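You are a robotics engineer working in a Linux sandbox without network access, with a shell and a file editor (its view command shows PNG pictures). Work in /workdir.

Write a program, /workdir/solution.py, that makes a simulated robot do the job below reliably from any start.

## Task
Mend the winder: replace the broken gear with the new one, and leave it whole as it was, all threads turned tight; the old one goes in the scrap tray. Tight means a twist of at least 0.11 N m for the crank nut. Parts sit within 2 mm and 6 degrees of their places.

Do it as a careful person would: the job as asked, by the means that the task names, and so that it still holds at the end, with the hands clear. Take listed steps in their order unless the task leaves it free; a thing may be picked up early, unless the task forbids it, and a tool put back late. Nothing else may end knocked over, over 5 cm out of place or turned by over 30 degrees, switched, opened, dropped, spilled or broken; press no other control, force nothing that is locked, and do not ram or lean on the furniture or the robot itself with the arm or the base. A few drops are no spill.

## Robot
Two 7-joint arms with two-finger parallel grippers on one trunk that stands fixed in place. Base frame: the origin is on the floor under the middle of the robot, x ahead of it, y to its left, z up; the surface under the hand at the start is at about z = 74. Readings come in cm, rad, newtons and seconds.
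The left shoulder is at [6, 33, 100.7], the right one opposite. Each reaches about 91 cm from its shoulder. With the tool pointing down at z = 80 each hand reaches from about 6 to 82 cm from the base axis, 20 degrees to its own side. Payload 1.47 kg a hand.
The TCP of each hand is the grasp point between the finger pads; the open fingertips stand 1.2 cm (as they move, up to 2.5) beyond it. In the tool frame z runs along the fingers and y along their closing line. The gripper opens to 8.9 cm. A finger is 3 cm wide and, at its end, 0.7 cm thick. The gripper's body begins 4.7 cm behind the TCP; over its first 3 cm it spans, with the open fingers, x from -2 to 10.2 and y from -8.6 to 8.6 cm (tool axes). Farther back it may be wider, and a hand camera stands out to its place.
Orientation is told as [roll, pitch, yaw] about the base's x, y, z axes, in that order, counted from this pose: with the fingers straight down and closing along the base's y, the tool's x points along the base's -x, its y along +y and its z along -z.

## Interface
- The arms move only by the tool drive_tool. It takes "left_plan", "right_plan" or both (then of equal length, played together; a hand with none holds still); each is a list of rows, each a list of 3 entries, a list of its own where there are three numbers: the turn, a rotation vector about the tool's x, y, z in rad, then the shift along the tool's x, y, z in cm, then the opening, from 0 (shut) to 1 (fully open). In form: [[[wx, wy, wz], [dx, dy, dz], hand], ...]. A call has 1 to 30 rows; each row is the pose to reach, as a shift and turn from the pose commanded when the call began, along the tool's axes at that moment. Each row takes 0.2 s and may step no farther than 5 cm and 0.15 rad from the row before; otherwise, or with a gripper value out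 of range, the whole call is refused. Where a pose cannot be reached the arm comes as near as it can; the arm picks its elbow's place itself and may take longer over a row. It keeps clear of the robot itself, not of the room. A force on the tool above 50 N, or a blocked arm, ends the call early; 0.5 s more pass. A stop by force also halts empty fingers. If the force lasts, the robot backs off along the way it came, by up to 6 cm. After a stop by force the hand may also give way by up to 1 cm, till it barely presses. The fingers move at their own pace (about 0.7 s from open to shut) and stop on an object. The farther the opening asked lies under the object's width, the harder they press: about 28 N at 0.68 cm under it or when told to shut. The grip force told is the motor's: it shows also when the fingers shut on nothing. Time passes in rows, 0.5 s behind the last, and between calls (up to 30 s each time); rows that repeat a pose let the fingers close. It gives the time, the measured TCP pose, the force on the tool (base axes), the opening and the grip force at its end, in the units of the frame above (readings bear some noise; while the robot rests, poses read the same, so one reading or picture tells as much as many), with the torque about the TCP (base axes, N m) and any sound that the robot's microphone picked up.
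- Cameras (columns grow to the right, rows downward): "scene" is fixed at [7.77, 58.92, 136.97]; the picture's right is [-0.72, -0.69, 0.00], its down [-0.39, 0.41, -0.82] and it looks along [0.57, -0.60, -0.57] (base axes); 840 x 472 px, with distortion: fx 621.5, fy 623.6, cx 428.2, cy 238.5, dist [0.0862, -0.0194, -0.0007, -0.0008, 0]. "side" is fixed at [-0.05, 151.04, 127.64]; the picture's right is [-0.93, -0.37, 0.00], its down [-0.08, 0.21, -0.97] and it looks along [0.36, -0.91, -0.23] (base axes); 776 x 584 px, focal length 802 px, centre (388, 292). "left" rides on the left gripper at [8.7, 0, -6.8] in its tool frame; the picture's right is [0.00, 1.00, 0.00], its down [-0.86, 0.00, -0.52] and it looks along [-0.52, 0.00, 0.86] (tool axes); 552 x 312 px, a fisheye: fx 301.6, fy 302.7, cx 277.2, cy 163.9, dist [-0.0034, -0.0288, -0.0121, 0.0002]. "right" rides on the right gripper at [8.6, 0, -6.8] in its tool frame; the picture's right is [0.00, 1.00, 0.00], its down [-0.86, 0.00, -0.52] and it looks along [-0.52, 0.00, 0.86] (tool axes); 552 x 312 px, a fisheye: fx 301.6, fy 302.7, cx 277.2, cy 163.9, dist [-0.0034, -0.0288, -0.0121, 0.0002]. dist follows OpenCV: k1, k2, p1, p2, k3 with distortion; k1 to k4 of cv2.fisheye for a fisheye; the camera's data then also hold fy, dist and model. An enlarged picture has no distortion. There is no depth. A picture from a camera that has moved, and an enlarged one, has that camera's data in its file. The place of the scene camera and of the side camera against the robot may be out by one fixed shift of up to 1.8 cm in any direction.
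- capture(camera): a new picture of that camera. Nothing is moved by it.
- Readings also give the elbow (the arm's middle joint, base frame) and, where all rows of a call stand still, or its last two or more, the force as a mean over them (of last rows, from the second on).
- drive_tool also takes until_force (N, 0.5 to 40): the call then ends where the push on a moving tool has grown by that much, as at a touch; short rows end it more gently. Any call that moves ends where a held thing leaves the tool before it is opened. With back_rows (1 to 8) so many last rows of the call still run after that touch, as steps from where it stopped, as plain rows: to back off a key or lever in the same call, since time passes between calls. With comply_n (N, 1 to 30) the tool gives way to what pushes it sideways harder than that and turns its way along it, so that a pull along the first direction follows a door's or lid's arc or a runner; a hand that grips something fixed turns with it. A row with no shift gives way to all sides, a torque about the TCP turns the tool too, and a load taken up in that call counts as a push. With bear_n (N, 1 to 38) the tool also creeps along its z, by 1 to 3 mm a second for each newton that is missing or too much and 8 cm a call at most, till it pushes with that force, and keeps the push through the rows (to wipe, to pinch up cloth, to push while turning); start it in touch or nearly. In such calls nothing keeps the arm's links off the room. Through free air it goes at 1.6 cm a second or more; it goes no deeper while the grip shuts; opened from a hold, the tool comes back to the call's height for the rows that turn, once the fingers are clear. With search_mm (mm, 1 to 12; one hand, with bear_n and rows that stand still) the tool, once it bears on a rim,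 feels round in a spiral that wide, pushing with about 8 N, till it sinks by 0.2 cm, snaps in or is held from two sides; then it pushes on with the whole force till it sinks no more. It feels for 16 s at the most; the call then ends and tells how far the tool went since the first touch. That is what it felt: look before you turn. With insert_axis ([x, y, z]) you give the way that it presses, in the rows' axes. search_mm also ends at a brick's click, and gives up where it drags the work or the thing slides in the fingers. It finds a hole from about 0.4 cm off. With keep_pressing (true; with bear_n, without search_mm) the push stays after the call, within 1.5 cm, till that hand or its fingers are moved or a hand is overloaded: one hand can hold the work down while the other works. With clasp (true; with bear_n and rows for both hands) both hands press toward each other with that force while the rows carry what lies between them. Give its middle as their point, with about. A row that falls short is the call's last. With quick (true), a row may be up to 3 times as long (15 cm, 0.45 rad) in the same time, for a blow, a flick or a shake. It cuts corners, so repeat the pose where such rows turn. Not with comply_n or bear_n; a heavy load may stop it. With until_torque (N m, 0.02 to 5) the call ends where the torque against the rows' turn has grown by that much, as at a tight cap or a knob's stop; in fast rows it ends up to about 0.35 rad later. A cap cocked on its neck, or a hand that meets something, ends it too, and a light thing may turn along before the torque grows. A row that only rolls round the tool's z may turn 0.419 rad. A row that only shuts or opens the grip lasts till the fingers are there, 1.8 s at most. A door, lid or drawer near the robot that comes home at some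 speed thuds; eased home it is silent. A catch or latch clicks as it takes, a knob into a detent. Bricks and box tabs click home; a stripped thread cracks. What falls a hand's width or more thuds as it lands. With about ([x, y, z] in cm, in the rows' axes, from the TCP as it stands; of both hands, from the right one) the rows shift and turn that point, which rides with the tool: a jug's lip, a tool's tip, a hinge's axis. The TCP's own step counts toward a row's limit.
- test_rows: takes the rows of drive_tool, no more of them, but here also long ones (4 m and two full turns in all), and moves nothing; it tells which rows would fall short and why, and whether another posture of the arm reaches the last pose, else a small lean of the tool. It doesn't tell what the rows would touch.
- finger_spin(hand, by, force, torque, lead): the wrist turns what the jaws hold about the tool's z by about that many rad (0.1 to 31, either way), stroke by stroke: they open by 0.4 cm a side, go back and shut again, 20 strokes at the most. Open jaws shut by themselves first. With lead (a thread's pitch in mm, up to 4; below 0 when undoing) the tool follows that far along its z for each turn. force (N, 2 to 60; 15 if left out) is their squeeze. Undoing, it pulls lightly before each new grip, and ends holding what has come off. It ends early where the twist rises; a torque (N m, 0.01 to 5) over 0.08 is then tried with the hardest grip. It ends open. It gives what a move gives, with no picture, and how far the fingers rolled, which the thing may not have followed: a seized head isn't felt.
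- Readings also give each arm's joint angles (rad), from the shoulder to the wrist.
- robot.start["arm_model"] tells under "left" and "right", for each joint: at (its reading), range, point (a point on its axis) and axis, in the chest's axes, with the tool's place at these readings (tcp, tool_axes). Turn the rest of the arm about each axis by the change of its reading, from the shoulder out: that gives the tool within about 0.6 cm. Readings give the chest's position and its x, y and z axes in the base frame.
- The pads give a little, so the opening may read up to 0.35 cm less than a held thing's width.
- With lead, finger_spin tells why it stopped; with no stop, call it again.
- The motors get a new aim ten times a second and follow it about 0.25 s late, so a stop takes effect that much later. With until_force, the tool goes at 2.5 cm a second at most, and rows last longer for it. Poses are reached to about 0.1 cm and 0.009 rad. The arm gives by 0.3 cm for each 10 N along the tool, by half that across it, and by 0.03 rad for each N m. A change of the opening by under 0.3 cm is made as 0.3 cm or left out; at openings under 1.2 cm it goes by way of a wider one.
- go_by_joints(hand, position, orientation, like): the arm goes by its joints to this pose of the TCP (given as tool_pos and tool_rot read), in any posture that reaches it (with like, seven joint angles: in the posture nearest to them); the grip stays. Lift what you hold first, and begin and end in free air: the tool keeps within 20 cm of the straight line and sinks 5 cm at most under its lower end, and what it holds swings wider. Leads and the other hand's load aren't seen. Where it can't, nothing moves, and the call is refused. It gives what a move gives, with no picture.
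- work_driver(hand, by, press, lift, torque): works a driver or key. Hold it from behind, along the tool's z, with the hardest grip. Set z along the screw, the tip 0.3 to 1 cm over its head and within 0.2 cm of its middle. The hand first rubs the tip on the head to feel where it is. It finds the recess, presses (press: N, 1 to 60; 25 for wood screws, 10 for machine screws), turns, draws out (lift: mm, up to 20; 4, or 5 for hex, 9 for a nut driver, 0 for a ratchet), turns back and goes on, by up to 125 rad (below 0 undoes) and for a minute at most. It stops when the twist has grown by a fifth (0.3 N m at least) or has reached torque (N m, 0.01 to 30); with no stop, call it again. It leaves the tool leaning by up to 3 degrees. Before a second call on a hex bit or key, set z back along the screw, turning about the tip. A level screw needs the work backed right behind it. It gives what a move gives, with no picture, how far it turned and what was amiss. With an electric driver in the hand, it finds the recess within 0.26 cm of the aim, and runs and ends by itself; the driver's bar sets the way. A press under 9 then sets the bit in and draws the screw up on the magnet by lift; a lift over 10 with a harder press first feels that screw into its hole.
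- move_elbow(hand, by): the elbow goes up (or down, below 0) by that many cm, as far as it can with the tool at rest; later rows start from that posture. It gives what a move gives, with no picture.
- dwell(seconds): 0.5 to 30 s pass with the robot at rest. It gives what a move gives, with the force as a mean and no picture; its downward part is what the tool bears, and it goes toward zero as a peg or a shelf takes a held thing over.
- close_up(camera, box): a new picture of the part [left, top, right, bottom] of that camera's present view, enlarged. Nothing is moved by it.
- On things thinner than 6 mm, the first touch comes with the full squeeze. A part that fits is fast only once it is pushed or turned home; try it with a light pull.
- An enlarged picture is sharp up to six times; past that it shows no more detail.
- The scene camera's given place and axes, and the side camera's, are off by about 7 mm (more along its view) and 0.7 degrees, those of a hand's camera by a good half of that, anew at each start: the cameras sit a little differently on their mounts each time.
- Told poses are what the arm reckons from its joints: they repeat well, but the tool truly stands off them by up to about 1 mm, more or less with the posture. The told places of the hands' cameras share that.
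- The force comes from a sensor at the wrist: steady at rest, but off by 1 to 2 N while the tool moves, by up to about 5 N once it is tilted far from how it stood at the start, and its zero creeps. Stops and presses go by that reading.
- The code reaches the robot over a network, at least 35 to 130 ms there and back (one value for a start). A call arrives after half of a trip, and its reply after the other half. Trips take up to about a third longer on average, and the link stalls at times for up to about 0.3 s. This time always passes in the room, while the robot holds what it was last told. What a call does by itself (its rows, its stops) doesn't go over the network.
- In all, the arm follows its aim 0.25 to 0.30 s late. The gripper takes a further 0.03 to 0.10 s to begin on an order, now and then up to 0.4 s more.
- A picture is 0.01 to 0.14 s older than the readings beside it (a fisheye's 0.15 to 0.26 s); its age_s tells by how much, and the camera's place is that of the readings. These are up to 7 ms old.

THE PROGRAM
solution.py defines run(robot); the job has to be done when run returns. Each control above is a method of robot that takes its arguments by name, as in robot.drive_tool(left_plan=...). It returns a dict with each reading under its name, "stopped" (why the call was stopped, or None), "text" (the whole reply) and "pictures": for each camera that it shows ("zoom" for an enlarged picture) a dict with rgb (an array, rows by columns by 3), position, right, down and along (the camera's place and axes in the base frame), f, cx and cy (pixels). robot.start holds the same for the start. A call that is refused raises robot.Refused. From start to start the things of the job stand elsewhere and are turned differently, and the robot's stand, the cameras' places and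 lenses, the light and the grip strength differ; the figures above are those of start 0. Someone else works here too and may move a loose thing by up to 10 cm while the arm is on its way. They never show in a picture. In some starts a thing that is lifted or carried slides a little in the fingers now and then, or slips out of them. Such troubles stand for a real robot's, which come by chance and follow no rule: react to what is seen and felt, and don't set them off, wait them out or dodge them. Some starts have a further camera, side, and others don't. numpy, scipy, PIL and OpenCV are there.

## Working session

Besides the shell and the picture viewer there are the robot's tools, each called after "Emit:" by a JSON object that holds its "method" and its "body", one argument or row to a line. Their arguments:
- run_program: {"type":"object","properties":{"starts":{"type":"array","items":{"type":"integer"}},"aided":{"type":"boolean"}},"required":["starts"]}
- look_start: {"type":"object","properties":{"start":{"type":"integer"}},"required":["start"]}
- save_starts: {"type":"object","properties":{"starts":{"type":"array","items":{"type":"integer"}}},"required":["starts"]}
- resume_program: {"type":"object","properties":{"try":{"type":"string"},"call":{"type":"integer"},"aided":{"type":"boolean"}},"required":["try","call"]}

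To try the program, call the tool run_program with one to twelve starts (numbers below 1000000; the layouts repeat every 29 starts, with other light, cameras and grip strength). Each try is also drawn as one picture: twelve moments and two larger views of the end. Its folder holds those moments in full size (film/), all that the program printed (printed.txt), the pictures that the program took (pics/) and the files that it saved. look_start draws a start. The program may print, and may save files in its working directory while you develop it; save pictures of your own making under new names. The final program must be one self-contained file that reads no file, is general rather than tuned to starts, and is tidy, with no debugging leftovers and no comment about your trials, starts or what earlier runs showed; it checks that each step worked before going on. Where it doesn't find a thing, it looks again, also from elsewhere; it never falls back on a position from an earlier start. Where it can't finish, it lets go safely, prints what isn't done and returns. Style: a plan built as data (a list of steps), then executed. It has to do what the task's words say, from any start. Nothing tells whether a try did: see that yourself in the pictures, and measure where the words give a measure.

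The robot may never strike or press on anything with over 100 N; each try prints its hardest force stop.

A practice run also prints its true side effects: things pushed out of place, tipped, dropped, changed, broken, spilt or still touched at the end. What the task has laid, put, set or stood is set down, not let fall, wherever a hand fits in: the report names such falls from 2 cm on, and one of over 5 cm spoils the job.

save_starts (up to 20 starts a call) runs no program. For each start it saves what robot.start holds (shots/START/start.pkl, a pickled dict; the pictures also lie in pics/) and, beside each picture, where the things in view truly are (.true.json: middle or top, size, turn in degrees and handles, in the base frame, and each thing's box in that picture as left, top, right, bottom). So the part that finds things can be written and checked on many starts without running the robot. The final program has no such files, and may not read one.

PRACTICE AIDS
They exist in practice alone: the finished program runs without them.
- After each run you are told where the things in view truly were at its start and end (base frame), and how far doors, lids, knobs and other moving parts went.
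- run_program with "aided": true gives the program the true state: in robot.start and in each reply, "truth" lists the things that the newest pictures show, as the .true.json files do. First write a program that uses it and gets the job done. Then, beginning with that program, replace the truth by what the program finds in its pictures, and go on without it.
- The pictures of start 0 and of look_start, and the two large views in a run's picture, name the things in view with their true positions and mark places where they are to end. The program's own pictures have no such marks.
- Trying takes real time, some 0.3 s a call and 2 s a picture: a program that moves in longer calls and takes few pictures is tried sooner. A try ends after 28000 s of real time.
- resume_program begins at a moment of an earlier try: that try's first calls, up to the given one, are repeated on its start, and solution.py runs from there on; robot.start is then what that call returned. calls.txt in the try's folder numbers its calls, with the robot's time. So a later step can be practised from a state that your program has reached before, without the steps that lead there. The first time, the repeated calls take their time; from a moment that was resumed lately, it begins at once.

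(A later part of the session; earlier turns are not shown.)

View /tmp/a.png

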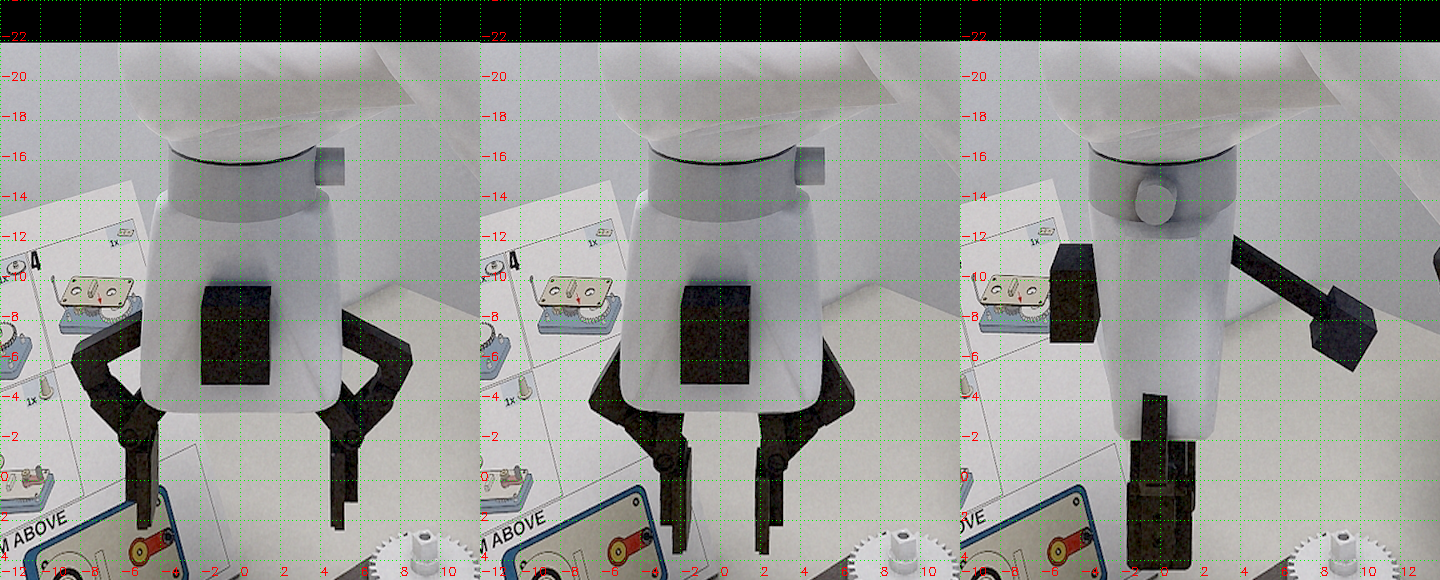

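```bash
cd /workdir; ls; ls src dev bak runs; wc -l src/*; cat dev/build.sh; cat dev/debug.py
```

```text
bak
dev
pics
runs
shots
solution.py
src
start0
bak:
src_023
src_025

dev:
b1.py
build.sh
c1.py
d1.py
d2.py
debug.py
drop.py
e1.py
e10.py
e11.py
e2.py
e3.py
e4.py
e5.py
e6.py
e7.py
e8.py
e9.py
ed.py
f1.py
g1.py
g2.py
h1.py
h2.py
hunt.py
l.sh
lay.py
lib0.py
log.sh
m1.py
m2.py
m3.py
m4.py
m5.py
m6.py
mont.py
mount0.pkl
p1.py
p2.py
resume.py
s.sh
samples.pkl
sheet.py
vis.py
vv.py
x1.py
x2.py
x3.py

runs:
003_start0
004_start0
005_start0
006_start0
007_start0
008_start0
009_start0
010_start0
011_start0
012_start0
013_start0
014_start0
015_start0
016_start0
017_start0
018_start0
019_start0
020_start1
020_start2
020_start3
021_start0
021_start1
021_start10
021_start13
021_start17
021_start20
021_start26
021_start27
021_start3
021_start4
022_start0
022_start1
022_start3
022_start4
022_start5
022_start6
022_start7
022_start8
023_start0
023_start1
023_start3
023_start4
023_start5
023_start6
023_start7
023_start8
024_start3
025_start10
025_start11
025_start12
025_start13
025_start14
025_start15
025_start16
025_start17
025_start18
025_start9
026_start10
026_start11
026_start12
026_start13
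026_start14
026_start15
026_start16
026_start17
026_start18
026_start9
027_start0

src:
a_geometry.py
b_parts.py
c_vision.py
d_hand.py
e_bench.py
f_job.py
  197 src/a_geometry.py
  169 src/b_parts.py
  244 src/c_vision.py
  254 src/d_hand.py
  173 src/e_bench.py
  670 src/f_job.py
 1707 total
#!/bin/bash
cd /workdir
cat src/[a-z]_*.py > /tmp/final.py
if [ "$1" = final ]; then cp /tmp/final.py solution.py; else cat /tmp/final.py dev/debug.py $1 > solution.py; fi
python -c "import ast;ast.parse(open('solution.py').read())"; wc -l /tmp/final.py


# ================= debugging wrapper (not part of the final program)
import time as _time, pickle as _pickle, traceback as _tb, os as _os, sys as _sys
np.set_printoptions(precision=2, suppress=True, linewidth=200)
_D = dict(log=None, n=0, calls=0, truth={}, t=0, depth=0, t0=_time.time(), mender=None)
_NAMES = {"winder": "winder base", "nut": "crank nut", "cone": "winding cone", "crank": "winder crank", "guard": "gear guard", "pinion": "spindle pinion", "idler": "idler gear"}
def _log(*a):
    if _D["log"] is None: _D["log"] = open("log.txt", "w")
    print(f"[{_D['calls']:3d} {_D['t']:5.0f}]" + " " * _D["depth"], *a, file=_D["log"], flush=True)
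def _desc(T): return f"[{T[0,3]:.2f} {T[1,3]:.2f} {T[2,3]:.2f}] y{math.degrees(yaw_of(T)):.1f} t{math.degrees(tilt_of(T)):.1f}"
def _versus(part, pose):
    t = _D["truth"].get(_NAMES.get(part.name, part.name))
    if not t: return ""
    c = Body(part.shape).corners(); mid = (c.min(0) + c.max(0)) / 2
    mid = {"winder": (-4.9, 0, 5.3), "new gear": (0, 0, 1.64), "broken gear": (0, 0, 1.64), "scrap tray": (0, 0, 1.0)}.get(part.name, mid)
    dy = math.degrees(wrapped(yaw_of(pose) - math.radians(t["yaw"]), part.period or TURN / 4))
    return f" | err {apply(pose, mid) - t['centre']} dyaw {dy:.1f} tilt {t['tilt']}"
class _Robot:
    def __init__(s, r): s.r, s.start, s.Refused = r, r.start, r.Refused; s.take(r.start)
    def take(s, r):
        _D["t"] = r.get("t", _D["t"])
        for t in r.get("truth") or []:
            if "centre" in t: _D["truth"][t["name"]] = t
    def __getattr__(s, name):
        def call(**k):
            _D["calls"] += 1
            try: r = getattr(s.r, name)(**k)
            except s.Refused as e: _log("REFUSED", name, e); raise
            s.take(r); _D["last"] = r
            if name not in ("capture", "close_up"):
                h = k.get("hand") or ("right" if "right_plan" in k else "left"); plan = k.get(h + "_plan")
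                opts = {a: b for a, b in k.items() if not a.endswith("_plan") and a != "hand"}
                extra = [l for l in r["text"].split("\n") if not l.startswith(("left", "right", "chest", "t:", "stopped"))]
                _log(f". {h[0]} {name[:5]} {len(plan) if plan else ''} {opts or ''} ->", r[h + "_tool_pos"], r[h + "_tool_rot"], "F", r[h + "_ft_force"], "T", r[h + "_torque"], "o", r[h + "_opening"], "J", [round(r[h + "_joint angles"][i], 1) for i in (0, 1, 2, 6)], (r["stopped"] or "").replace("stopped in ", "").replace(f" ({h} hand)", "").replace("the force on the tool ", "F ")[:150], " ".join(extra)[:200])
            return r
        return call
def _trace(cls, name):
    f = getattr(cls, name)
    def g(self, *a, **k):
        _D["mender"] = self
        if name == "carry_out":
            _pickle.dump(dict(step=[i for i, s in enumerate(PLAN) if s[1] is a[0] and s[2] == a[1]][0], board=self.bench.board.pose.tolist(),
                parts={n: (q.pose.tolist(), q.found, q.sure, q in self.bench.base.riders) for n, q in self.bench.parts.items()},
                hands=[(h.aim.tolist(), h.width, h.mount.tolist(), h.calibrated, h is self.active) for h in self.hands]), open(f"state_{_D['calls']}.pkl", "wb"))
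        _log(name, *[getattr(x, "name", x if isinstance(x, str) else "") for x in a]); _D["depth"] += 1
        try: return f(self, *a, **k)
        except Trouble as e:
            if not getattr(e, "logged", 0): _log("TROUBLE", e); e.logged = 1
            raise
        finally:
            _D["depth"] -= 1
            if name in ("locate", "review", "see_held", "release"):
                p = a[0].held if name == "see_held" else a[-1]
                if p: _log(f"= {p.name} {_desc(p.pose)} seat {np.array(self.bench.off_seat(p))}{_versus(p, p.pose)}")
            if name == "calibrate": _log("= mount", a[0].mount[:3, 3], np.degrees(rotation_vector(a[0].mount[:3, :3])))
    g.__name__ = name; setattr(cls, name, g)
for _c, _ns in ((Lookout, "calibrate inspect locate survey withdraw hunt examine"), (Mender, "approach stand_up set_down lift see_held release lay park line_up insert review recover carry_out")):
    for _n in _ns.split():
        if hasattr(_c, _n): _trace(_c, _n)
def _overlay(v, bodies, others):
    im = v.rgb[..., ::-1].copy()
    for b in bodies:
        P, t = b.edges(v.eye); sh = v.shows(P, others); P, t = P[sh], t[sh]
        if len(P) < 3: continue
        off, g, cl, sc = v.match(P, t, 0.05)
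        for q, o, c, s in zip(v.project(P), off, cl, sc):
            cv2.circle(im, (int(q[0] * 8), int(q[1] * 8)), 6, (0, 255, 0) if c > .5 and abs(o) < max(.04, 1.2 / s) else (255, 0, 255), -1, cv2.LINE_AA, 3)
    return im
_best_fit = Lookout.best_fit
def _bf(self, part, views, *a, **k):
    t0 = _time.process_time(); b = _best_fit(self, part, views, *a, **k); v = views[-1]
    _log(f"fit {part.name} v{[getattr(x, 'n', 0) for x in views]} {a} score {b.score:.2f} n{b.seen:.0f} {'flat' if b.sigma[2] < .05 else 'free'} {_desc(b.pose)}{_versus(part, b.pose)} {_time.process_time() - t0:.1f}s")
    cv2.imwrite(f"o{getattr(v, 'n', 0):03d}_{part.name.replace(' ', '')}.jpg", _overlay(v, [b], self.bench.others(part)))
    return b
Lookout.best_fit = _bf
_sightings = Lookout.sightings
def _sg(self, part, views, *a):
    t0 = _time.process_time(); S = _sightings(self, part, views, *a)
    _log(f"sight {part.name} v{[getattr(x, 'n', 0) for x in views]} {a[0]} {_time.process_time() - t0:.0f}s " + (f"{S[0].score:.2f} {_desc(S[0].pose)}{_versus(part, S[0].pose)} next " + " ".join(f"{s.score:.2f}/t{math.degrees(tilt_of(s.pose)):.0f}" for s in S[1:] if distance(s.pose, S[0].pose) > 0.6 or abs(tilt_of(s.pose) - tilt_of(S[0].pose)) > 0.3)[:40] if S else "nothing"))
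    if S: cv2.imwrite(f"o{getattr(views[-1], 'n', 0):03d}_sight.jpg", _overlay(views[-1], S[:1], self.bench.others(part)))
    return S
Lookout.sightings = _sg
_fit = fit
def fit(b, views, others=(), *a, **k):
    r = _fit(b, views, others, *a, **k); who = _sys._getframe(1).f_code.co_name
    if who not in ("fitted", "<genexpr>", "<listcomp>"):
        _log(f"fit in {who} v{[getattr(x, 'n', 0) for x in views]} score {b.score:.2f} n{b.seen:.0f} {_desc(b.pose)}")
        cv2.imwrite(f"o{getattr(views[-1], 'n', 0):03d}_{who}.jpg", _overlay(views[-1], [b], others))
    return r
_picture = Hand.picture
def _pic(self, *a, **k):
    v = _picture(self, *a, **k); _D["n"] += 1; v.n = _D["n"]
    p = list(_D["last"]["pictures"].values())[0]; m = _D["mender"]
    _pickle.dump(dict(pic={**p, "rgb": cv2.imencode(".png", np.asarray(p["rgb"]))[1]}, told=v.told, mount=self.mount.copy(), tool=self.pose, opening=self.opening, hand=self.name,
                      truth=dict(_D["truth"]), parts={n: (q.pose, q.found, q in m.bench.base.riders) for n, q in m.bench.parts.items()}, board=m.bench.board.pose), open(f"v{v.n:03d}.pkl", "wb"))
    return v
Hand.picture = _pic
_run = run
_STATE = None
def _resumed(robot):
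    now = robot.start; st = _STATE["start"]; robot.start = st
    for p in st["pictures"].values(): p["rgb"] = np.zeros((312, 552, 3), np.uint8)
    init = Mender.__init__
    def new_init(self, r):
        init(self, r); b = self.bench; b.board.pose = np.array(_STATE["board"]); b.base.riders = []
        for n, (pose, found, sure, on) in _STATE["parts"].items():
            q = b.parts[n]; q.pose, q.found, q.sure = np.array(pose), found, sure
            if on: b.base.riders.append(q)
        for h, (aim, width, mount, cal, act) in zip(self.hands, _STATE["hands"]):
            h.aim, h.width, h.mount[:] = np.array(aim), width, np.array(mount)
            if "left_tool_pos" in now: h.readings = now
            else: h.readings = robot.dwell(seconds=0.5)
            h.calibrated = cal
            if act: self.active = h
    Mender.__init__ = new_init; Mender.survey = lambda self: None
    _D["calls"] = _STATE["call"]; _D["n"] = 100
    _STATE["plan"] = list(PLAN); co = Mender.carry_out
    def skip(self, action, name):
        i = [i for i, s in enumerate(PLAN) if s[1] is action and s[2] == name][0]
        if _STATE["step"] <= i <= _STATE["last"]: co(self, action, name)
    Mender.carry_out = skip
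    robot.dwell = robot.r.dwell
def run(robot):
    try:
        robot = _Robot(robot)
        if _STATE: _resumed(robot)
        _run(robot)
    except Exception: _log("\n".join(l for l in _tb.format_exc().split("\n") if "^^" not in l and "~~" not in l and " in g" not in l and "try: return" not in l)); print(_tb.format_exc()[-200:])
    print(f"calls {_D['calls']} pictures {_D['n']} t {_D['t']:.0f} real {_time.time() - _D['t0']:.0f}")
```

```bash
cd /workdir; cat src/a_geometry.py src/b_parts.py
```

```text
import collections
import contextlib
import functools
import itertools
import math

import cv2
import numpy as np
from numpy.linalg import inv as inverse
from scipy import fft
from scipy.spatial import ConvexHull
from scipy.spatial.transform import Rotation

TURN = 2 * math.pi
UP = np.array([0.0, 0.0, 1.0])


# ------------------------------------------------------------------ poses (4 x 4, cm)

def pose_of(axes=np.eye(3), position=(0, 0, 0)):
    pose = np.eye(4)
    pose[:3, :3], pose[:3, 3] = axes, position
    return pose


def rotation(vector):
    return Rotation.from_rotvec(np.array(vector, float)).as_matrix()


def rotation_vector(axes):
    return Rotation.from_matrix(axes).as_rotvec()


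def placed(x=0.0, y=0.0, z=0.0, yaw=0.0):
    return pose_of(rotation(UP * yaw), (x, y, z))


def raised(pose, height):
    return placed(z=height) @ pose


def apply(pose, points):
    return np.asarray(points) @ pose[:3, :3].T + pose[:3, 3]


def wrapped(angle, period=TURN):
    return (angle + period / 2) % period - period / 2


def yaw_of(pose):
    return math.atan2(pose[1, 0] - pose[0, 1], pose[0, 0] + pose[1, 1])


def tilt_of(pose):
    return math.acos(np.clip(pose[2, 2], -1, 1))


def levelled(pose):
    return placed(*pose[:3, 3], yaw_of(pose))


def twist(pose, origin):
    """The shift and the turn that lead from origin to pose."""
    return np.concatenate([(pose - origin)[:3, 3], rotation_vector(pose[:3, :3] @ origin[:3, :3].T)])


def distance(a, b):
    return float(np.linalg.norm(a[:3, 3] - b[:3, 3]))


def unit(vectors):
    return vectors / (np.linalg.norm(vectors, axis=-1, keepdims=True) + 1e-12)


def attitudes(limit, step, round_part):
    """The ways to tilt a thing by up to limit, about a step apart."""
    for tilt in np.linspace(0, limit, 1 + round(limit / step)):
        count = 1 if round_part else max(1, round(TURN * math.sin(tilt) / step))
        for angle in np.arange(count) * TURN / count:
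            yield pose_of(rotation([tilt * math.cos(angle), tilt * math.sin(angle), 0]))


# ------------------------------------------------------------------ shapes

def circle(radius, x=0.0, y=0.0, start=0.0, end=TURN, corners=32):
    angles = np.linspace(start, end, corners, endpoint=end - start < TURN)
    return np.column_stack([x + radius * np.cos(angles), y + radius * np.sin(angles)])


def rectangle(x0, x1, half_width, radius=0.0):
    x0, x1, y = x0 + radius, x1 - radius, half_width - radius
    centres = [(x1, y), (x0, y), (x0, -y), (x1, -y)]
    if not radius:
        return np.array(centres)
    return np.vstack([circle(radius, *centre, i * TURN / 4, (i + 1) * TURN / 4, 6)
                      for i, centre in enumerate(centres)])


def square(side):
    return rectangle(-side / 2, side / 2, side / 2)


def toothed(count, flank, phase=0.0):
    """The outline of a wheel; flank lists (radius, half thickness) from a tooth's root to its tip."""
    tooth = np.array([(r, -w) for r, w in flank] + list(flank[::-1]))
    return np.vstack([tooth @ rotation(UP * (phase + i * TURN / count))[:2, :2].T
                      for i in range(count)])


def at_height(outline, z):
    return np.column_stack([outline, np.full(len(outline), z)])


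class Shape:
    """A thing's edges, which pictures show, and its convex solids, which hide and obstruct."""

    def __init__(self, spacing, cell=0.1):
        self.spacing, self.cell = spacing, cell
        self.lines = []
        self.skylines = []
        self.rounds = []
        self.solids = []

    def line(self, corners):
        legs = np.diff(corners, axis=0)
        marks = np.concatenate([[0], np.cumsum(np.linalg.norm(legs, axis=1))])
        count = max(3, round(marks[-1] / self.spacing))
        along = (np.arange(count) + 0.5) * marks[-1] / count
        leg = np.searchsorted(marks, along) - 1
        tangents = unit(legs[leg])
        return corners[leg] + tangents * (along - marks[leg])[:, None], tangents

    def rim(self, outline, *heights):
        for z in heights:
            self.lines.append(self.line(at_height(np.vstack([outline, outline[:1]]), z)))

    def skyline(self, outline, z):
        """An upper edge that shows only on the far side, against what lies behind it."""
        self.skylines.append(self.line(at_height(np.vstack([outline, outline[:1]]), z)))

    def solid(self, outline, low, high, top=None):
        corners = np.vstack([at_height(outline, low), at_height(outline if top is None else top, high)])
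        self.solids.append((corners, np.unique(ConvexHull(corners).equations.round(5), axis=0)))

    def block(self, outline, low, high):
        self.solid(outline, low, high)
        self.rim(outline, low, high)
        if len(outline) == 4:
            self.lines += [self.line(np.array([[*xy, low], [*xy, high]])) for xy in outline]

    def round(self, radius, low, high, x=0.0, y=0.0, top=None):
        top = top or radius
        self.solid(circle(radius, x, y, corners=16), low, high, circle(top, x, y, corners=16))
        self.rounds.append((x, y, radius, low, top, high))

    def edges(self, eye):
        """Points on the edges and on the round parts' outlines as seen from eye, with their tangents."""
        lines = list(self.lines)
        for points, tangents in self.skylines:
            far = np.sum(np.cross(tangents, UP) * (eye - points), axis=1) < 0
            lines.append((points[far], tangents[far]))
        for x, y, radius, low, top, high in self.rounds:
            towards = math.atan2(eye[1] - y, eye[0] - x)
            ratio = (radius + (top - radius) * (eye[2] - low) / (high - low)) / math.hypot(eye[0] - x, eye[1] - y, 1e-6)
            if abs(ratio) < 0.9:
                for angle in (towards - math.acos(ratio), towards + math.acos(ratio)):
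                    c, s = math.cos(angle), math.sin(angle)
                    lines.append(self.line(np.array([[x + radius * c, y + radius * s, low],
                                                     [x + top * c, y + top * s, high]])))
        return np.vstack([p for p, _ in lines]), np.vstack([t for _, t in lines])

    def hides(self, points, eye, margin):
        """Which points lie behind or inside a solid grown by margin (all in the shape's own frame)."""
        hidden = np.zeros(len(points), bool)
        for _, planes in self.solids:
            start = points @ planes[:, :3].T + planes[:, 3] - margin
            slope = (eye - points) @ planes[:, :3].T
            crossing = -start / np.where(np.abs(slope) < 1e-9, 1e-9, slope)
            enter = np.where(slope < 0, crossing, 0).max(axis=1)
            leave = np.where(slope < 0, 1, crossing).min(axis=1)
            hidden |= np.maximum(enter, 0) < np.minimum(leave, 1)
        return hidden

    def cores(self):
        """Points well inside the solids."""
        return np.vstack([0.7 * corners + 0.3 * corners.mean(axis=0) for corners, _ in self.solids])

    def cloud(self):
        """Points spread over the solids, to test them against obstacles."""
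        points = []
        for corners, planes in self.solids:
            ticks = [np.linspace(a, b, 1 + math.ceil((b - a) / 1.2)) for a, b in zip(corners.min(0), corners.max(0))]
            lattice = np.stack(np.meshgrid(*ticks), axis=-1).reshape(-1, 3)
            points += [corners, lattice[np.all(lattice @ planes[:, :3].T + planes[:, 3] < 1e-3, axis=1)]]
        return np.vstack(points)


# ------------------------------------------------------------------ the parts, each with its foot at z = 0

PINS = [(3.8, 3.8), (3.8, -3.8), (-11.38, 3.3), (-11.38, -3.3)]
IDLER_X, PINION_X = -6.04, -9.58


def base_shape():
    shape = Shape(0.2, 0.4)
    shape.solid(rectangle(-13.75, 5.4, 5.4, 1.2), 0, 1.65)
    shape.rim(rectangle(-13.75, 5.4, 5.4, 1.2), 1.65)
    for x, y in PINS:
        shape.solid(circle(0.5, x, y, corners=8), 1.8, 3.05)
        shape.solid(circle(0.3, x, y, corners=8), 3.05, 3.75)
        shape.rim(circle(0.5, x, y), 3.05)
        shape.rim(circle(0.2, x, y), 3.75)
    shape.rim(circle(0.9), 1.86)
    shape.solid(circle(0.39, corners=12), 1.9, 5.3)
    shape.rim(circle(0.4), 5.3)
    shape.round(0.3, 5.3, 6.4)
    shape.rim(circle(0.2), 6.5)
    shape.rim(circle(0.38, IDLER_X), 2.9)
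    shape.rim(circle(0.37, PINION_X), 5.15)
    shape.solid(rectangle(-15.0, -14.5, 0.2), 3.0, 9.0)
    shape.solid(rectangle(-15.0, -14.5, 0.8), 9.0, 10.6)
    return shape


def blurred_gear_shape():
    shape = Shape(0.3, 0.4)
    shape.round(4.05, 0, 1.0)
    shape.rim(circle(4.05), 0)
    shape.skyline(circle(4.0), 1.0)
    shape.round(1.0, 1.0, 3.2)
    return shape


def gear_shape():
    shape = Shape(0.13, 0.065)
    shape.rim(toothed(32, [(3.68, 0.21), (4.0, 0.15), (4.24, 0.06)]), 1.0)
    shape.solid(circle(3.7), 0, 1.0)
    shape.round(1.09, 1.0, 1.88)
    shape.rim(circle(1.09), 1.88)
    shape.block(square(1.4), 1.9, 3.26)
    shape.rim(circle(0.43), 3.28)
    return shape


def idler_shape():
    shape = Shape(0.13)
    shape.rim(toothed(16, [(1.68, 0.21), (2.0, 0.15), (2.24, 0.06)], TURN / 32), 1.0)
    shape.solid(circle(1.7), 0, 1.0)
    return shape


def pinion_shape():
    shape = Shape(0.1)
    shape.rim(toothed(12, [(1.18, 0.21), (1.5, 0.15), (1.74, 0.06)]), 1.0)
    shape.solid(circle(1.2), 0, 1.0)
    shape.round(1.09, 1.0, 1.88)
    shape.rim(circle(1.09), 1.88)
    shape.block(square(1.4), 1.9, 3.26)
    shape.rim(circle(0.43), 3.28)
    return shape


def guard_shape():
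    shape = Shape(0.2, 0.25)
    outline = rectangle(-12.38, 4.8, 4.8, 1.0)
    shape.solid(outline, 0, 0.3)
    shape.rim(outline, 0)
    shape.skyline(outline, 0.3)
    shape.solid(rectangle(-5.29, -4.29, 2.0), 0.3, 1.8)
    shape.rim(rectangle(-5.29, -4.29, 2.0), 1.75)
    for x, y in PINS:
        shape.rim(circle(0.4, x, y), 0.3)
    for x in (0, PINION_X):
        shape.rim(circle(1.2, x), 0.3)
    return shape


def crank_shape():
    shape = Shape(0.1)
    neck = math.asin(0.9 / 1.4)
    outline = np.vstack([circle(1.4, 0, 0, neck, TURN - neck), circle(0.9, 3.9, 0, -TURN / 4, TURN / 4, 12)])
    shape.rim(outline, 0.07, 1.14)
    shape.rim(square(1.46), 0.05, 1.15)
    shape.round(1.4, 0.06, 1.14)
    shape.round(0.9, 0.06, 1.14, 3.9)
    shape.solid(rectangle(0, 3.9, 0.9), 0.06, 1.14)
    shape.round(0.75, 1.6, 3.7, 3.9)
    shape.round(0.75, 3.7, 4.2, 3.9, top=0.45)
    shape.skyline(circle(0.45, 3.9), 4.2)
    return shape


def nut_shape():
    shape = Shape(0.06, 0.07)
    shape.round(1.08, 0.38, 1.3)
    shape.solid(circle(0.7, corners=12), 0, 1.4)
    shape.solid(circle(1.03, corners=16), 1.3, 1.4)
    shape.rim(circle(1.08), 0.38)
    shape.rim(circle(1.03), 1.4)
    shape.rim(circle(0.33), 0, 1.4)
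    shape.rim(circle(0.7), 0)
    return shape


def cone_shape():
    shape = Shape(0.18, 0.14)
    shape.round(2.1, 0, 1.7)
    shape.rim(circle(2.1), 0)
    shape.solid(circle(3.6, corners=24), 1.7, 1.9)
    shape.rim(circle(3.61, corners=48), 1.68)
    shape.skyline(circle(3.61, corners=48), 1.9)
    shape.round(2.1, 1.9, 9.1, top=1.5)
    shape.rim(circle(2.1), 1.9)
    shape.rim(circle(1.5), 9.1)
    shape.solid(circle(1.5, corners=16), 9.1, 9.5, circle(1.2, corners=16))
    shape.rim(circle(1.2), 9.5)
    return shape


def tray_shape():
    shape = Shape(0.3, 0.25)
    shape.skyline(rectangle(-5.8, 5.8, 5.6, 1.0), 1.9)
    shape.rim(rectangle(-5.5, 5.5, 5.3, 0.8), 1.95)
    shape.rim(rectangle(-5.75, 5.75, 5.55, 1.0), 0.1)
    shape.solid(rectangle(-5.75, 5.75, 5.55, 1.0), 0, 0.4)
    for side in (-1, 1):
        shape.solid(rectangle(-0.1, 0.1, 5.3) + (side * 5.65, 0), 0, 1.9)
        shape.solid(rectangle(-5.5, 5.5, 0.1) + (0, side * 5.45), 0, 1.9)
    return shape


def board_shape():
    shape = Shape(0.8, 0.7)
    shape.solid(rectangle(-33, 33, 12), 0, 0.8)
    shape.rim(rectangle(-33, 33, 12), 0)
    shape.skyline(rectangle(-33, 33, 12), 0.8)
    return shape


def tip_length(opening):
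    """How far the fingertips stand beyond the TCP."""
    return float(np.interp(opening, [0, 1.2, 2.2, 4, 6, 7.5, 8.9], [2.41, 2.5, 2.52, 2.41, 2.13, 1.75, 1.24]))


@functools.lru_cache
def finger_shape(opening):
    """Both fingers, in the tool's frame."""
    shape, tip = Shape(1.0), tip_length(opening)
    for side in (-1, 1):
        for half_width, inner, outer, back, front in [(1.5, 0, 0.72, -5.0, 0), (1.2, 0.6, 1.3, -6.0, -1.4),
                                                      (1.4, 0.6, 2.2, -8.0, -3.9)]:
            outline = rectangle(-half_width, half_width, (outer - inner) / 2) + (0, side * (opening + inner + outer) / 2)
            shape.solid(outline, tip + back, tip + front)
    return shape


def palm_shape():
    """The gripper's body, the wrist and the camera, in the tool's frame."""
    shape = Shape(1.0)
    shape.solid(rectangle(-2.2, 2.2, 8.6), -7.7, -4.7)
    shape.solid(rectangle(-4.5, 4.5, 8.6), -12.0, -7.7)
    shape.solid(rectangle(-5.0, 5.0, 5.0), -28.0, -12.0)
    shape.solid(rectangle(6.0, 11.5, 2.5), -11.0, -4.7)
    return shape
```

```bash
cd /workdir; cat src/c_vision.py
```

```text
# ------------------------------------------------------------------ pictures, fitting and searching

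HUES = {
    "red": lambda r, g, b: r > 1.9 * g,
    "yellow": lambda r, g, b: (g > 1.7 * b) & (r < 1.7 * g),
    "pale": lambda r, g, b: (g > 80) & (g > 0.88 * b) & (g < 1.55 * b) & (r < 1.3 * g),
    "any": lambda r, g, b: r > 0,
}
MOUNT_SIGMA = (0.2, 0.2, 0.2, 0.002, 0.002, 0.002)


class Body:
    """A shape at a pose. Its riders move with it. Sigma tells how far a fit may move it along and
    about the given axes; score is the share of its visible edges that the last fit found."""

    def __init__(self, shape, pose=np.eye(4), sigma=None, axes=np.eye(3), riders=()):
        self.shape, self.pose = shape, pose.copy()
        self.sigma, self.axes = sigma, axes
        self.riders = list(riders)
        self.score = self.seen = 0.0

    @property
    def evidence(self):
        """How many more of its edge points were found than chance would give."""
        return self.seen * (self.score - 0.3)

    def members(self):
        return [self, *self.riders]

    def corners(self):
        return np.vstack([apply(member.pose, corners) for member in self.members() for corners, _ in member.shape.solids])

    def middle(self):
        corners = self.corners()
        return (corners.min(axis=0) + corners.max(axis=0)) / 2

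    def move_to(self, pose):
        change = pose @ inverse(self.pose)
        for member in self.members():
            member.pose = change @ member.pose

    def trial(self, pose, sigma=None, axes=np.eye(3)):
        """A copy of it at another pose."""
        copy = Body(self.shape, self.pose, sigma, axes, [Body(rider.shape, rider.pose) for rider in self.riders])
        copy.move_to(pose)
        return copy

    def holds(self, points, margin=0.0):
        """Which points lie inside it."""
        return self.hides(points, points, margin)

    def hides(self, points, eye, margin=-0.02):
        hidden = np.zeros(len(points), bool)
        for member in self.members():
            into = inverse(member.pose)
            hidden |= member.shape.hides(apply(into, points), apply(into, eye), margin)
        return hidden

    def edges(self, eye):
        """The edge points that it does not hide from eye itself, and their tangents."""
        points, tangents = [], []
        for member in self.members():
            own_points, own_tangents = member.shape.edges(apply(inverse(member.pose), eye))
            points.append(apply(member.pose, own_points))
            tangents.append(own_tangents @ member.pose[:3, :3].T)
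        points, tangents = np.vstack(points), np.vstack(tangents)
        shown = ~self.hides(points, eye)
        return points[shown], tangents[shown]


class View:
    """One picture of a hand's camera. The mount is the camera's true place within its told one."""

    def __init__(self, picture, told, mount, fingers):
        self.rgb = np.asarray(picture["rgb"])
        self.tones = cv2.GaussianBlur(np.sqrt(self.rgb.astype(np.float32) / 255 + 0.02), (0, 0), 0.8)
        self.grain = max(float(np.median(np.linalg.norm(np.diff(self.tones, axis=1), axis=2))), 0.0012)
        self.focal = np.array([picture["f"], picture.get("fy", picture["f"])])
        self.centre = np.array([picture["cx"], picture["cy"]]) - 0.5
        self.fisheye = picture["dist"] if picture.get("model") == "fisheye" else None
        self.told, self.mount, self.fingers = told, mount, fingers
        covered = np.zeros(self.rgb.shape[:2], np.uint8)
        for corners, _ in fingers.shape.solids:
            cv2.fillConvexPoly(covered, cv2.convexHull(self.project(apply(fingers.pose, corners)).astype(np.int32)), 1)
        self.open = cv2.erode(1 - covered, np.ones((7, 7)), borderValue=0).astype(np.float32)

    @property
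    def pose(self):
        return self.told @ self.mount

    @property
    def eye(self):
        return self.pose[:3, 3]

    def project(self, points):
        local = apply(inverse(self.pose), points)
        if self.fisheye is None:
            plane = np.clip(local[..., :2] / np.maximum(local[..., 2:], 1e-3), -8, 8)
        else:
            radius = np.linalg.norm(local[..., :2], axis=-1, keepdims=True) + 1e-9
            angle = np.minimum(np.arctan2(radius, local[..., 2:]), 1.35)
            bend = 1 + sum(k * angle ** (2 * i + 2) for i, k in enumerate(self.fisheye))
            plane = local[..., :2] / radius * angle * bend
        return plane * self.focal + self.centre

    def sample(self, image, pixels):
        return cv2.remap(image, pixels.astype(np.float32), None, cv2.INTER_LINEAR, borderMode=cv2.BORDER_REPLICATE)

    def shows(self, points, others=()):
        pixels = self.project(points)
        shown = np.all((pixels > 4) & (pixels < np.array(self.rgb.shape[1::-1]) - 5), axis=1)
        for body, margin in [(self.fingers, 0.06)] + [(body, 0.0) for body in others]:
            shown[shown] = ~body.hides(points[shown], self.eye, margin)
        return shown

    def share(self, hue, points):
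        """The share of the points (along the last axis but one) at which the picture has that hue."""
        colours = cv2.remap(cv2.blur(self.rgb, (3, 3)), self.project(points).reshape(-1, points.shape[-2], 2).astype(np.float32),
                            None, cv2.INTER_LINEAR)
        return HUES[hue](*np.moveaxis(colours + 8.0, -1, 0)).mean(axis=-1).reshape(points.shape[:-2])

    def from_above(self, grid, z, cell):
        """The picture laid onto the level plane z, and which of the grid's cells it covers."""
        pixels = self.project(np.dstack([grid, np.full(grid.shape[:2], z)]))
        shrink = cell * self.focal[0] / max(self.eye[2] - z, 5.0)
        tones = cv2.GaussianBlur(self.tones, (0, 0), max(0.3 * shrink, 0.1))
        return self.sample(tones, pixels), self.sample(self.open, pixels) > 0.99

    def match(self, points, tangents, reach):
        """For each edge point: the offset (cm) to the picture's best edge within reach across it, the
        way that offset runs in space, how clear that edge is, and the pixels to a cm."""
        pixels = self.project(points)
        jacobian = np.stack([self.project(points + 0.01 * axis) - pixels for axis in np.eye(3)], axis=2) / 0.01
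        along = unit(np.einsum("nij,nj->ni", jacobian, tangents))
        across = along[:, ::-1] * (1, -1)
        gradient = np.einsum("ni,nij->nj", across, jacobian)
        scale = np.linalg.norm(gradient, axis=1) + 1e-6
        span = int(reach * np.median(scale)) + 4
        steps = np.arange(-span, span + 1)
        line = pixels[:, None] + steps[None, :, None] * across[:, None]
        side = along[:, None] * np.clip(scale * 0.04, 1, 2.5)[:, None, None]
        before, middle, after = (self.sample(self.tones, line + k * side) for k in (-1, 0, 1))
        profile = (before + middle + after) / 3
        strength = np.linalg.norm(profile[:, 2:] - profile[:, :-2], axis=2) / 2
        skew = np.linalg.norm(after - before, axis=2)[:, 2:-2] / (2 * np.linalg.norm(side, axis=2) + 1e-6)
        low, peak, high = strength[:, :-2], strength[:, 1:-1], strength[:, 2:]
        offsets = steps[2:-2] + np.clip((high - low) / (2 * np.maximum(2 * peak - low - high, 1e-9)), -0.5, 0.5)
        clear = peak ** 2 / (peak ** 2 + (2.5 * self.grain) ** 2 + 4 * skew ** 2) * (peak >= low) * (peak > high)
        width = np.maximum(reach * scale, 1.5)[:, None]
        merit = clear * (peak / (peak.max(axis=1, keepdims=True) + 1e-9)) ** 0.3 * np.exp(-2 * (offsets / width) ** 2)
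        best = (np.arange(len(points)), merit.argmax(axis=1))
        return offsets[best] / scale, unit(gradient), clear[best], scale


def fit(body, views, others=(), reach=0.35, mount=None):
    """Moves the body till its edges lie on those in the pictures, looking for them within a shrinking
    reach (cm). A camera's mount, if given, is moved too."""
    prior, axes = body.pose.copy(), np.kron(np.eye(2), body.axes)
    stiffness = np.diag(np.array([*body.sigma, *MOUNT_SIGMA], float) ** -2)
    stiffness[:6, :6] = axes @ stiffness[:6, :6] @ axes.T
    for reach in np.geomspace(reach, 0.05, 1 + math.ceil(2 * math.log(reach / 0.05))):
        edges, total = [], 0
        for view in views:
            points, tangents = body.edges(view.eye)
            shown, total = view.shows(points, others), total + len(points)
            if shown.sum() > 2:
                edges.append((view, apply(inverse(body.pose), points[shown]), tangents[shown] @ body.pose[:3, :3]))
        for _ in range(3):
            gone = np.concatenate([twist(body.pose, prior), np.zeros(6) if mount is None else twist(mount, np.eye(4))])
            normal, pull, hits = stiffness.copy(), -stiffness @ gone, []
            for view, points, tangents in edges:
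                points = apply(body.pose, points)
                offset, way, clear, scale = view.match(points, tangents @ body.pose[:3, :3].T, reach)
                width = np.maximum(reach, 1.5 / scale)
                weight = clear * np.maximum(1 - (offset / width) ** 2, 0) ** 2 / width ** 2
                camera = -view.pose[:3, :3] * (view.mount is mount)
                rows = np.hstack([way, np.cross(points - body.pose[:3, 3], way),
                                  way @ camera, np.cross(points - view.eye, way) @ camera])
                normal += rows.T @ (rows * weight[:, None])
                pull += rows.T @ (offset * weight)
                hits.extend(clear * (np.abs(offset) < np.maximum(0.04, 1.2 / scale)))
            step = np.linalg.solve(normal, pull)
            body.move_to(pose_of(rotation(step[3:6]) @ body.pose[:3, :3], body.pose[:3, 3] + step[:3]))
            body.score, body.seen = sum(hits) / max(len(hits), min(0.4 * total, 150 * len(views)), 1), len(hits)
            if mount is not None:
                mount[:] = mount @ pose_of(rotation(step[9:]), step[6:9])
    return body


def best_of(bodies):
    return max(bodies, key=lambda body: body.score)


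def edge_directions(view, grid, z, cell):
    """The doubled direction of the edges in a picture laid onto the plane z, as a complex field."""
    tones, covered = view.from_above(grid, z, cell)
    slope = cv2.Sobel(tones, cv2.CV_32F, 1, 0) + 1j * cv2.Sobel(tones, cv2.CV_32F, 0, 1)
    doubled = -np.sum(slope ** 2, axis=2)
    real, imaginary, energy = (cv2.GaussianBlur(layer * covered, (0, 0), 0.9)
                               for layer in (doubled.real, doubled.imag, np.sum(np.abs(slope) ** 2, axis=2)))
    return (real + 1j * imaginary) / (energy + (16 * view.grain) ** 2)


def search(body, views, span, period=TURN, count=4, allowed=None, coarseness=1):
    """The poses at which the body's edges best match the pictures, when it is shifted level by up to
    span and turned about the vertical within period; each with its merit, the best first."""
    middle, cell = body.middle(), min(body.shape.cell * coarseness, max(body.shape.cell, 0.45))
    radius = np.linalg.norm((body.corners() - middle)[:, :2], axis=1).max()
    size = fft.next_fast_len(int(2 * (span + radius + 1) / cell))
    ticks = (np.arange(size) - size // 2) * cell
    grid = np.dstack(np.meshgrid(ticks + middle[0], ticks + middle[1]))
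    yaws = np.arange(0, period, 1.6 * cell / radius) if period else [0.0]
    turns = [placed(*middle) @ placed(yaw=yaw) @ placed(*-middle) for yaw in yaws]
    fields, merits = {}, []
    for turn in turns:
        turned, spectrum, votes = body.trial(turn @ body.pose), 0, 0
        for view in views:
            points, tangents = turned.edges(view.eye)
            levels = np.round((points[:, 2] - middle[2]) / 2)
            heights = middle[2] + 2 * levels
            here, ahead = (view.eye + (p - view.eye) * ((heights - view.eye[2]) / (p[:, 2] - view.eye[2]))[:, None]
                           for p in (points, points + 0.01 * tangents))
            direction = np.exp(2j * np.arctan2((ahead - here)[:, 1], (ahead - here)[:, 0]))
            column, row = np.round((here - middle)[:, :2] / cell).astype(int).T % size
            for level in np.unique(levels):
                if (view, level) not in fields:
                    fields[view, level] = fft.fft2(edge_directions(view, grid, middle[2] + 2 * level, cell))
                template, chosen = np.zeros((size, size), np.complex64), levels == level
                template[row[chosen], column[chosen]] = direction[chosen]
                spectrum = spectrum + fields[view, level] * np.conj(fft.fft2(template))
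                votes += np.count_nonzero(template)
        merits.append(fft.ifft2(spectrum).real / votes)
    merits = np.array(merits) * (np.abs(grid - middle[:2]).max(axis=2) <= span)
    if allowed:
        merits *= allowed(grid)
    found = []
    for _ in range(count):
        k, row, column = np.unravel_index(merits.argmax(), merits.shape)
        found.append((float(merits[k, row, column]), placed(ticks[column], ticks[row]) @ turns[k] @ body.pose))
        alike = np.abs(wrapped(np.array(yaws) - yaws[k], period or TURN)) < 0.15
        merits[np.ix_(alike, np.abs(ticks - ticks[row]) < 5 * cell, np.abs(ticks - ticks[column]) < 5 * cell)] = 0
    return found
```

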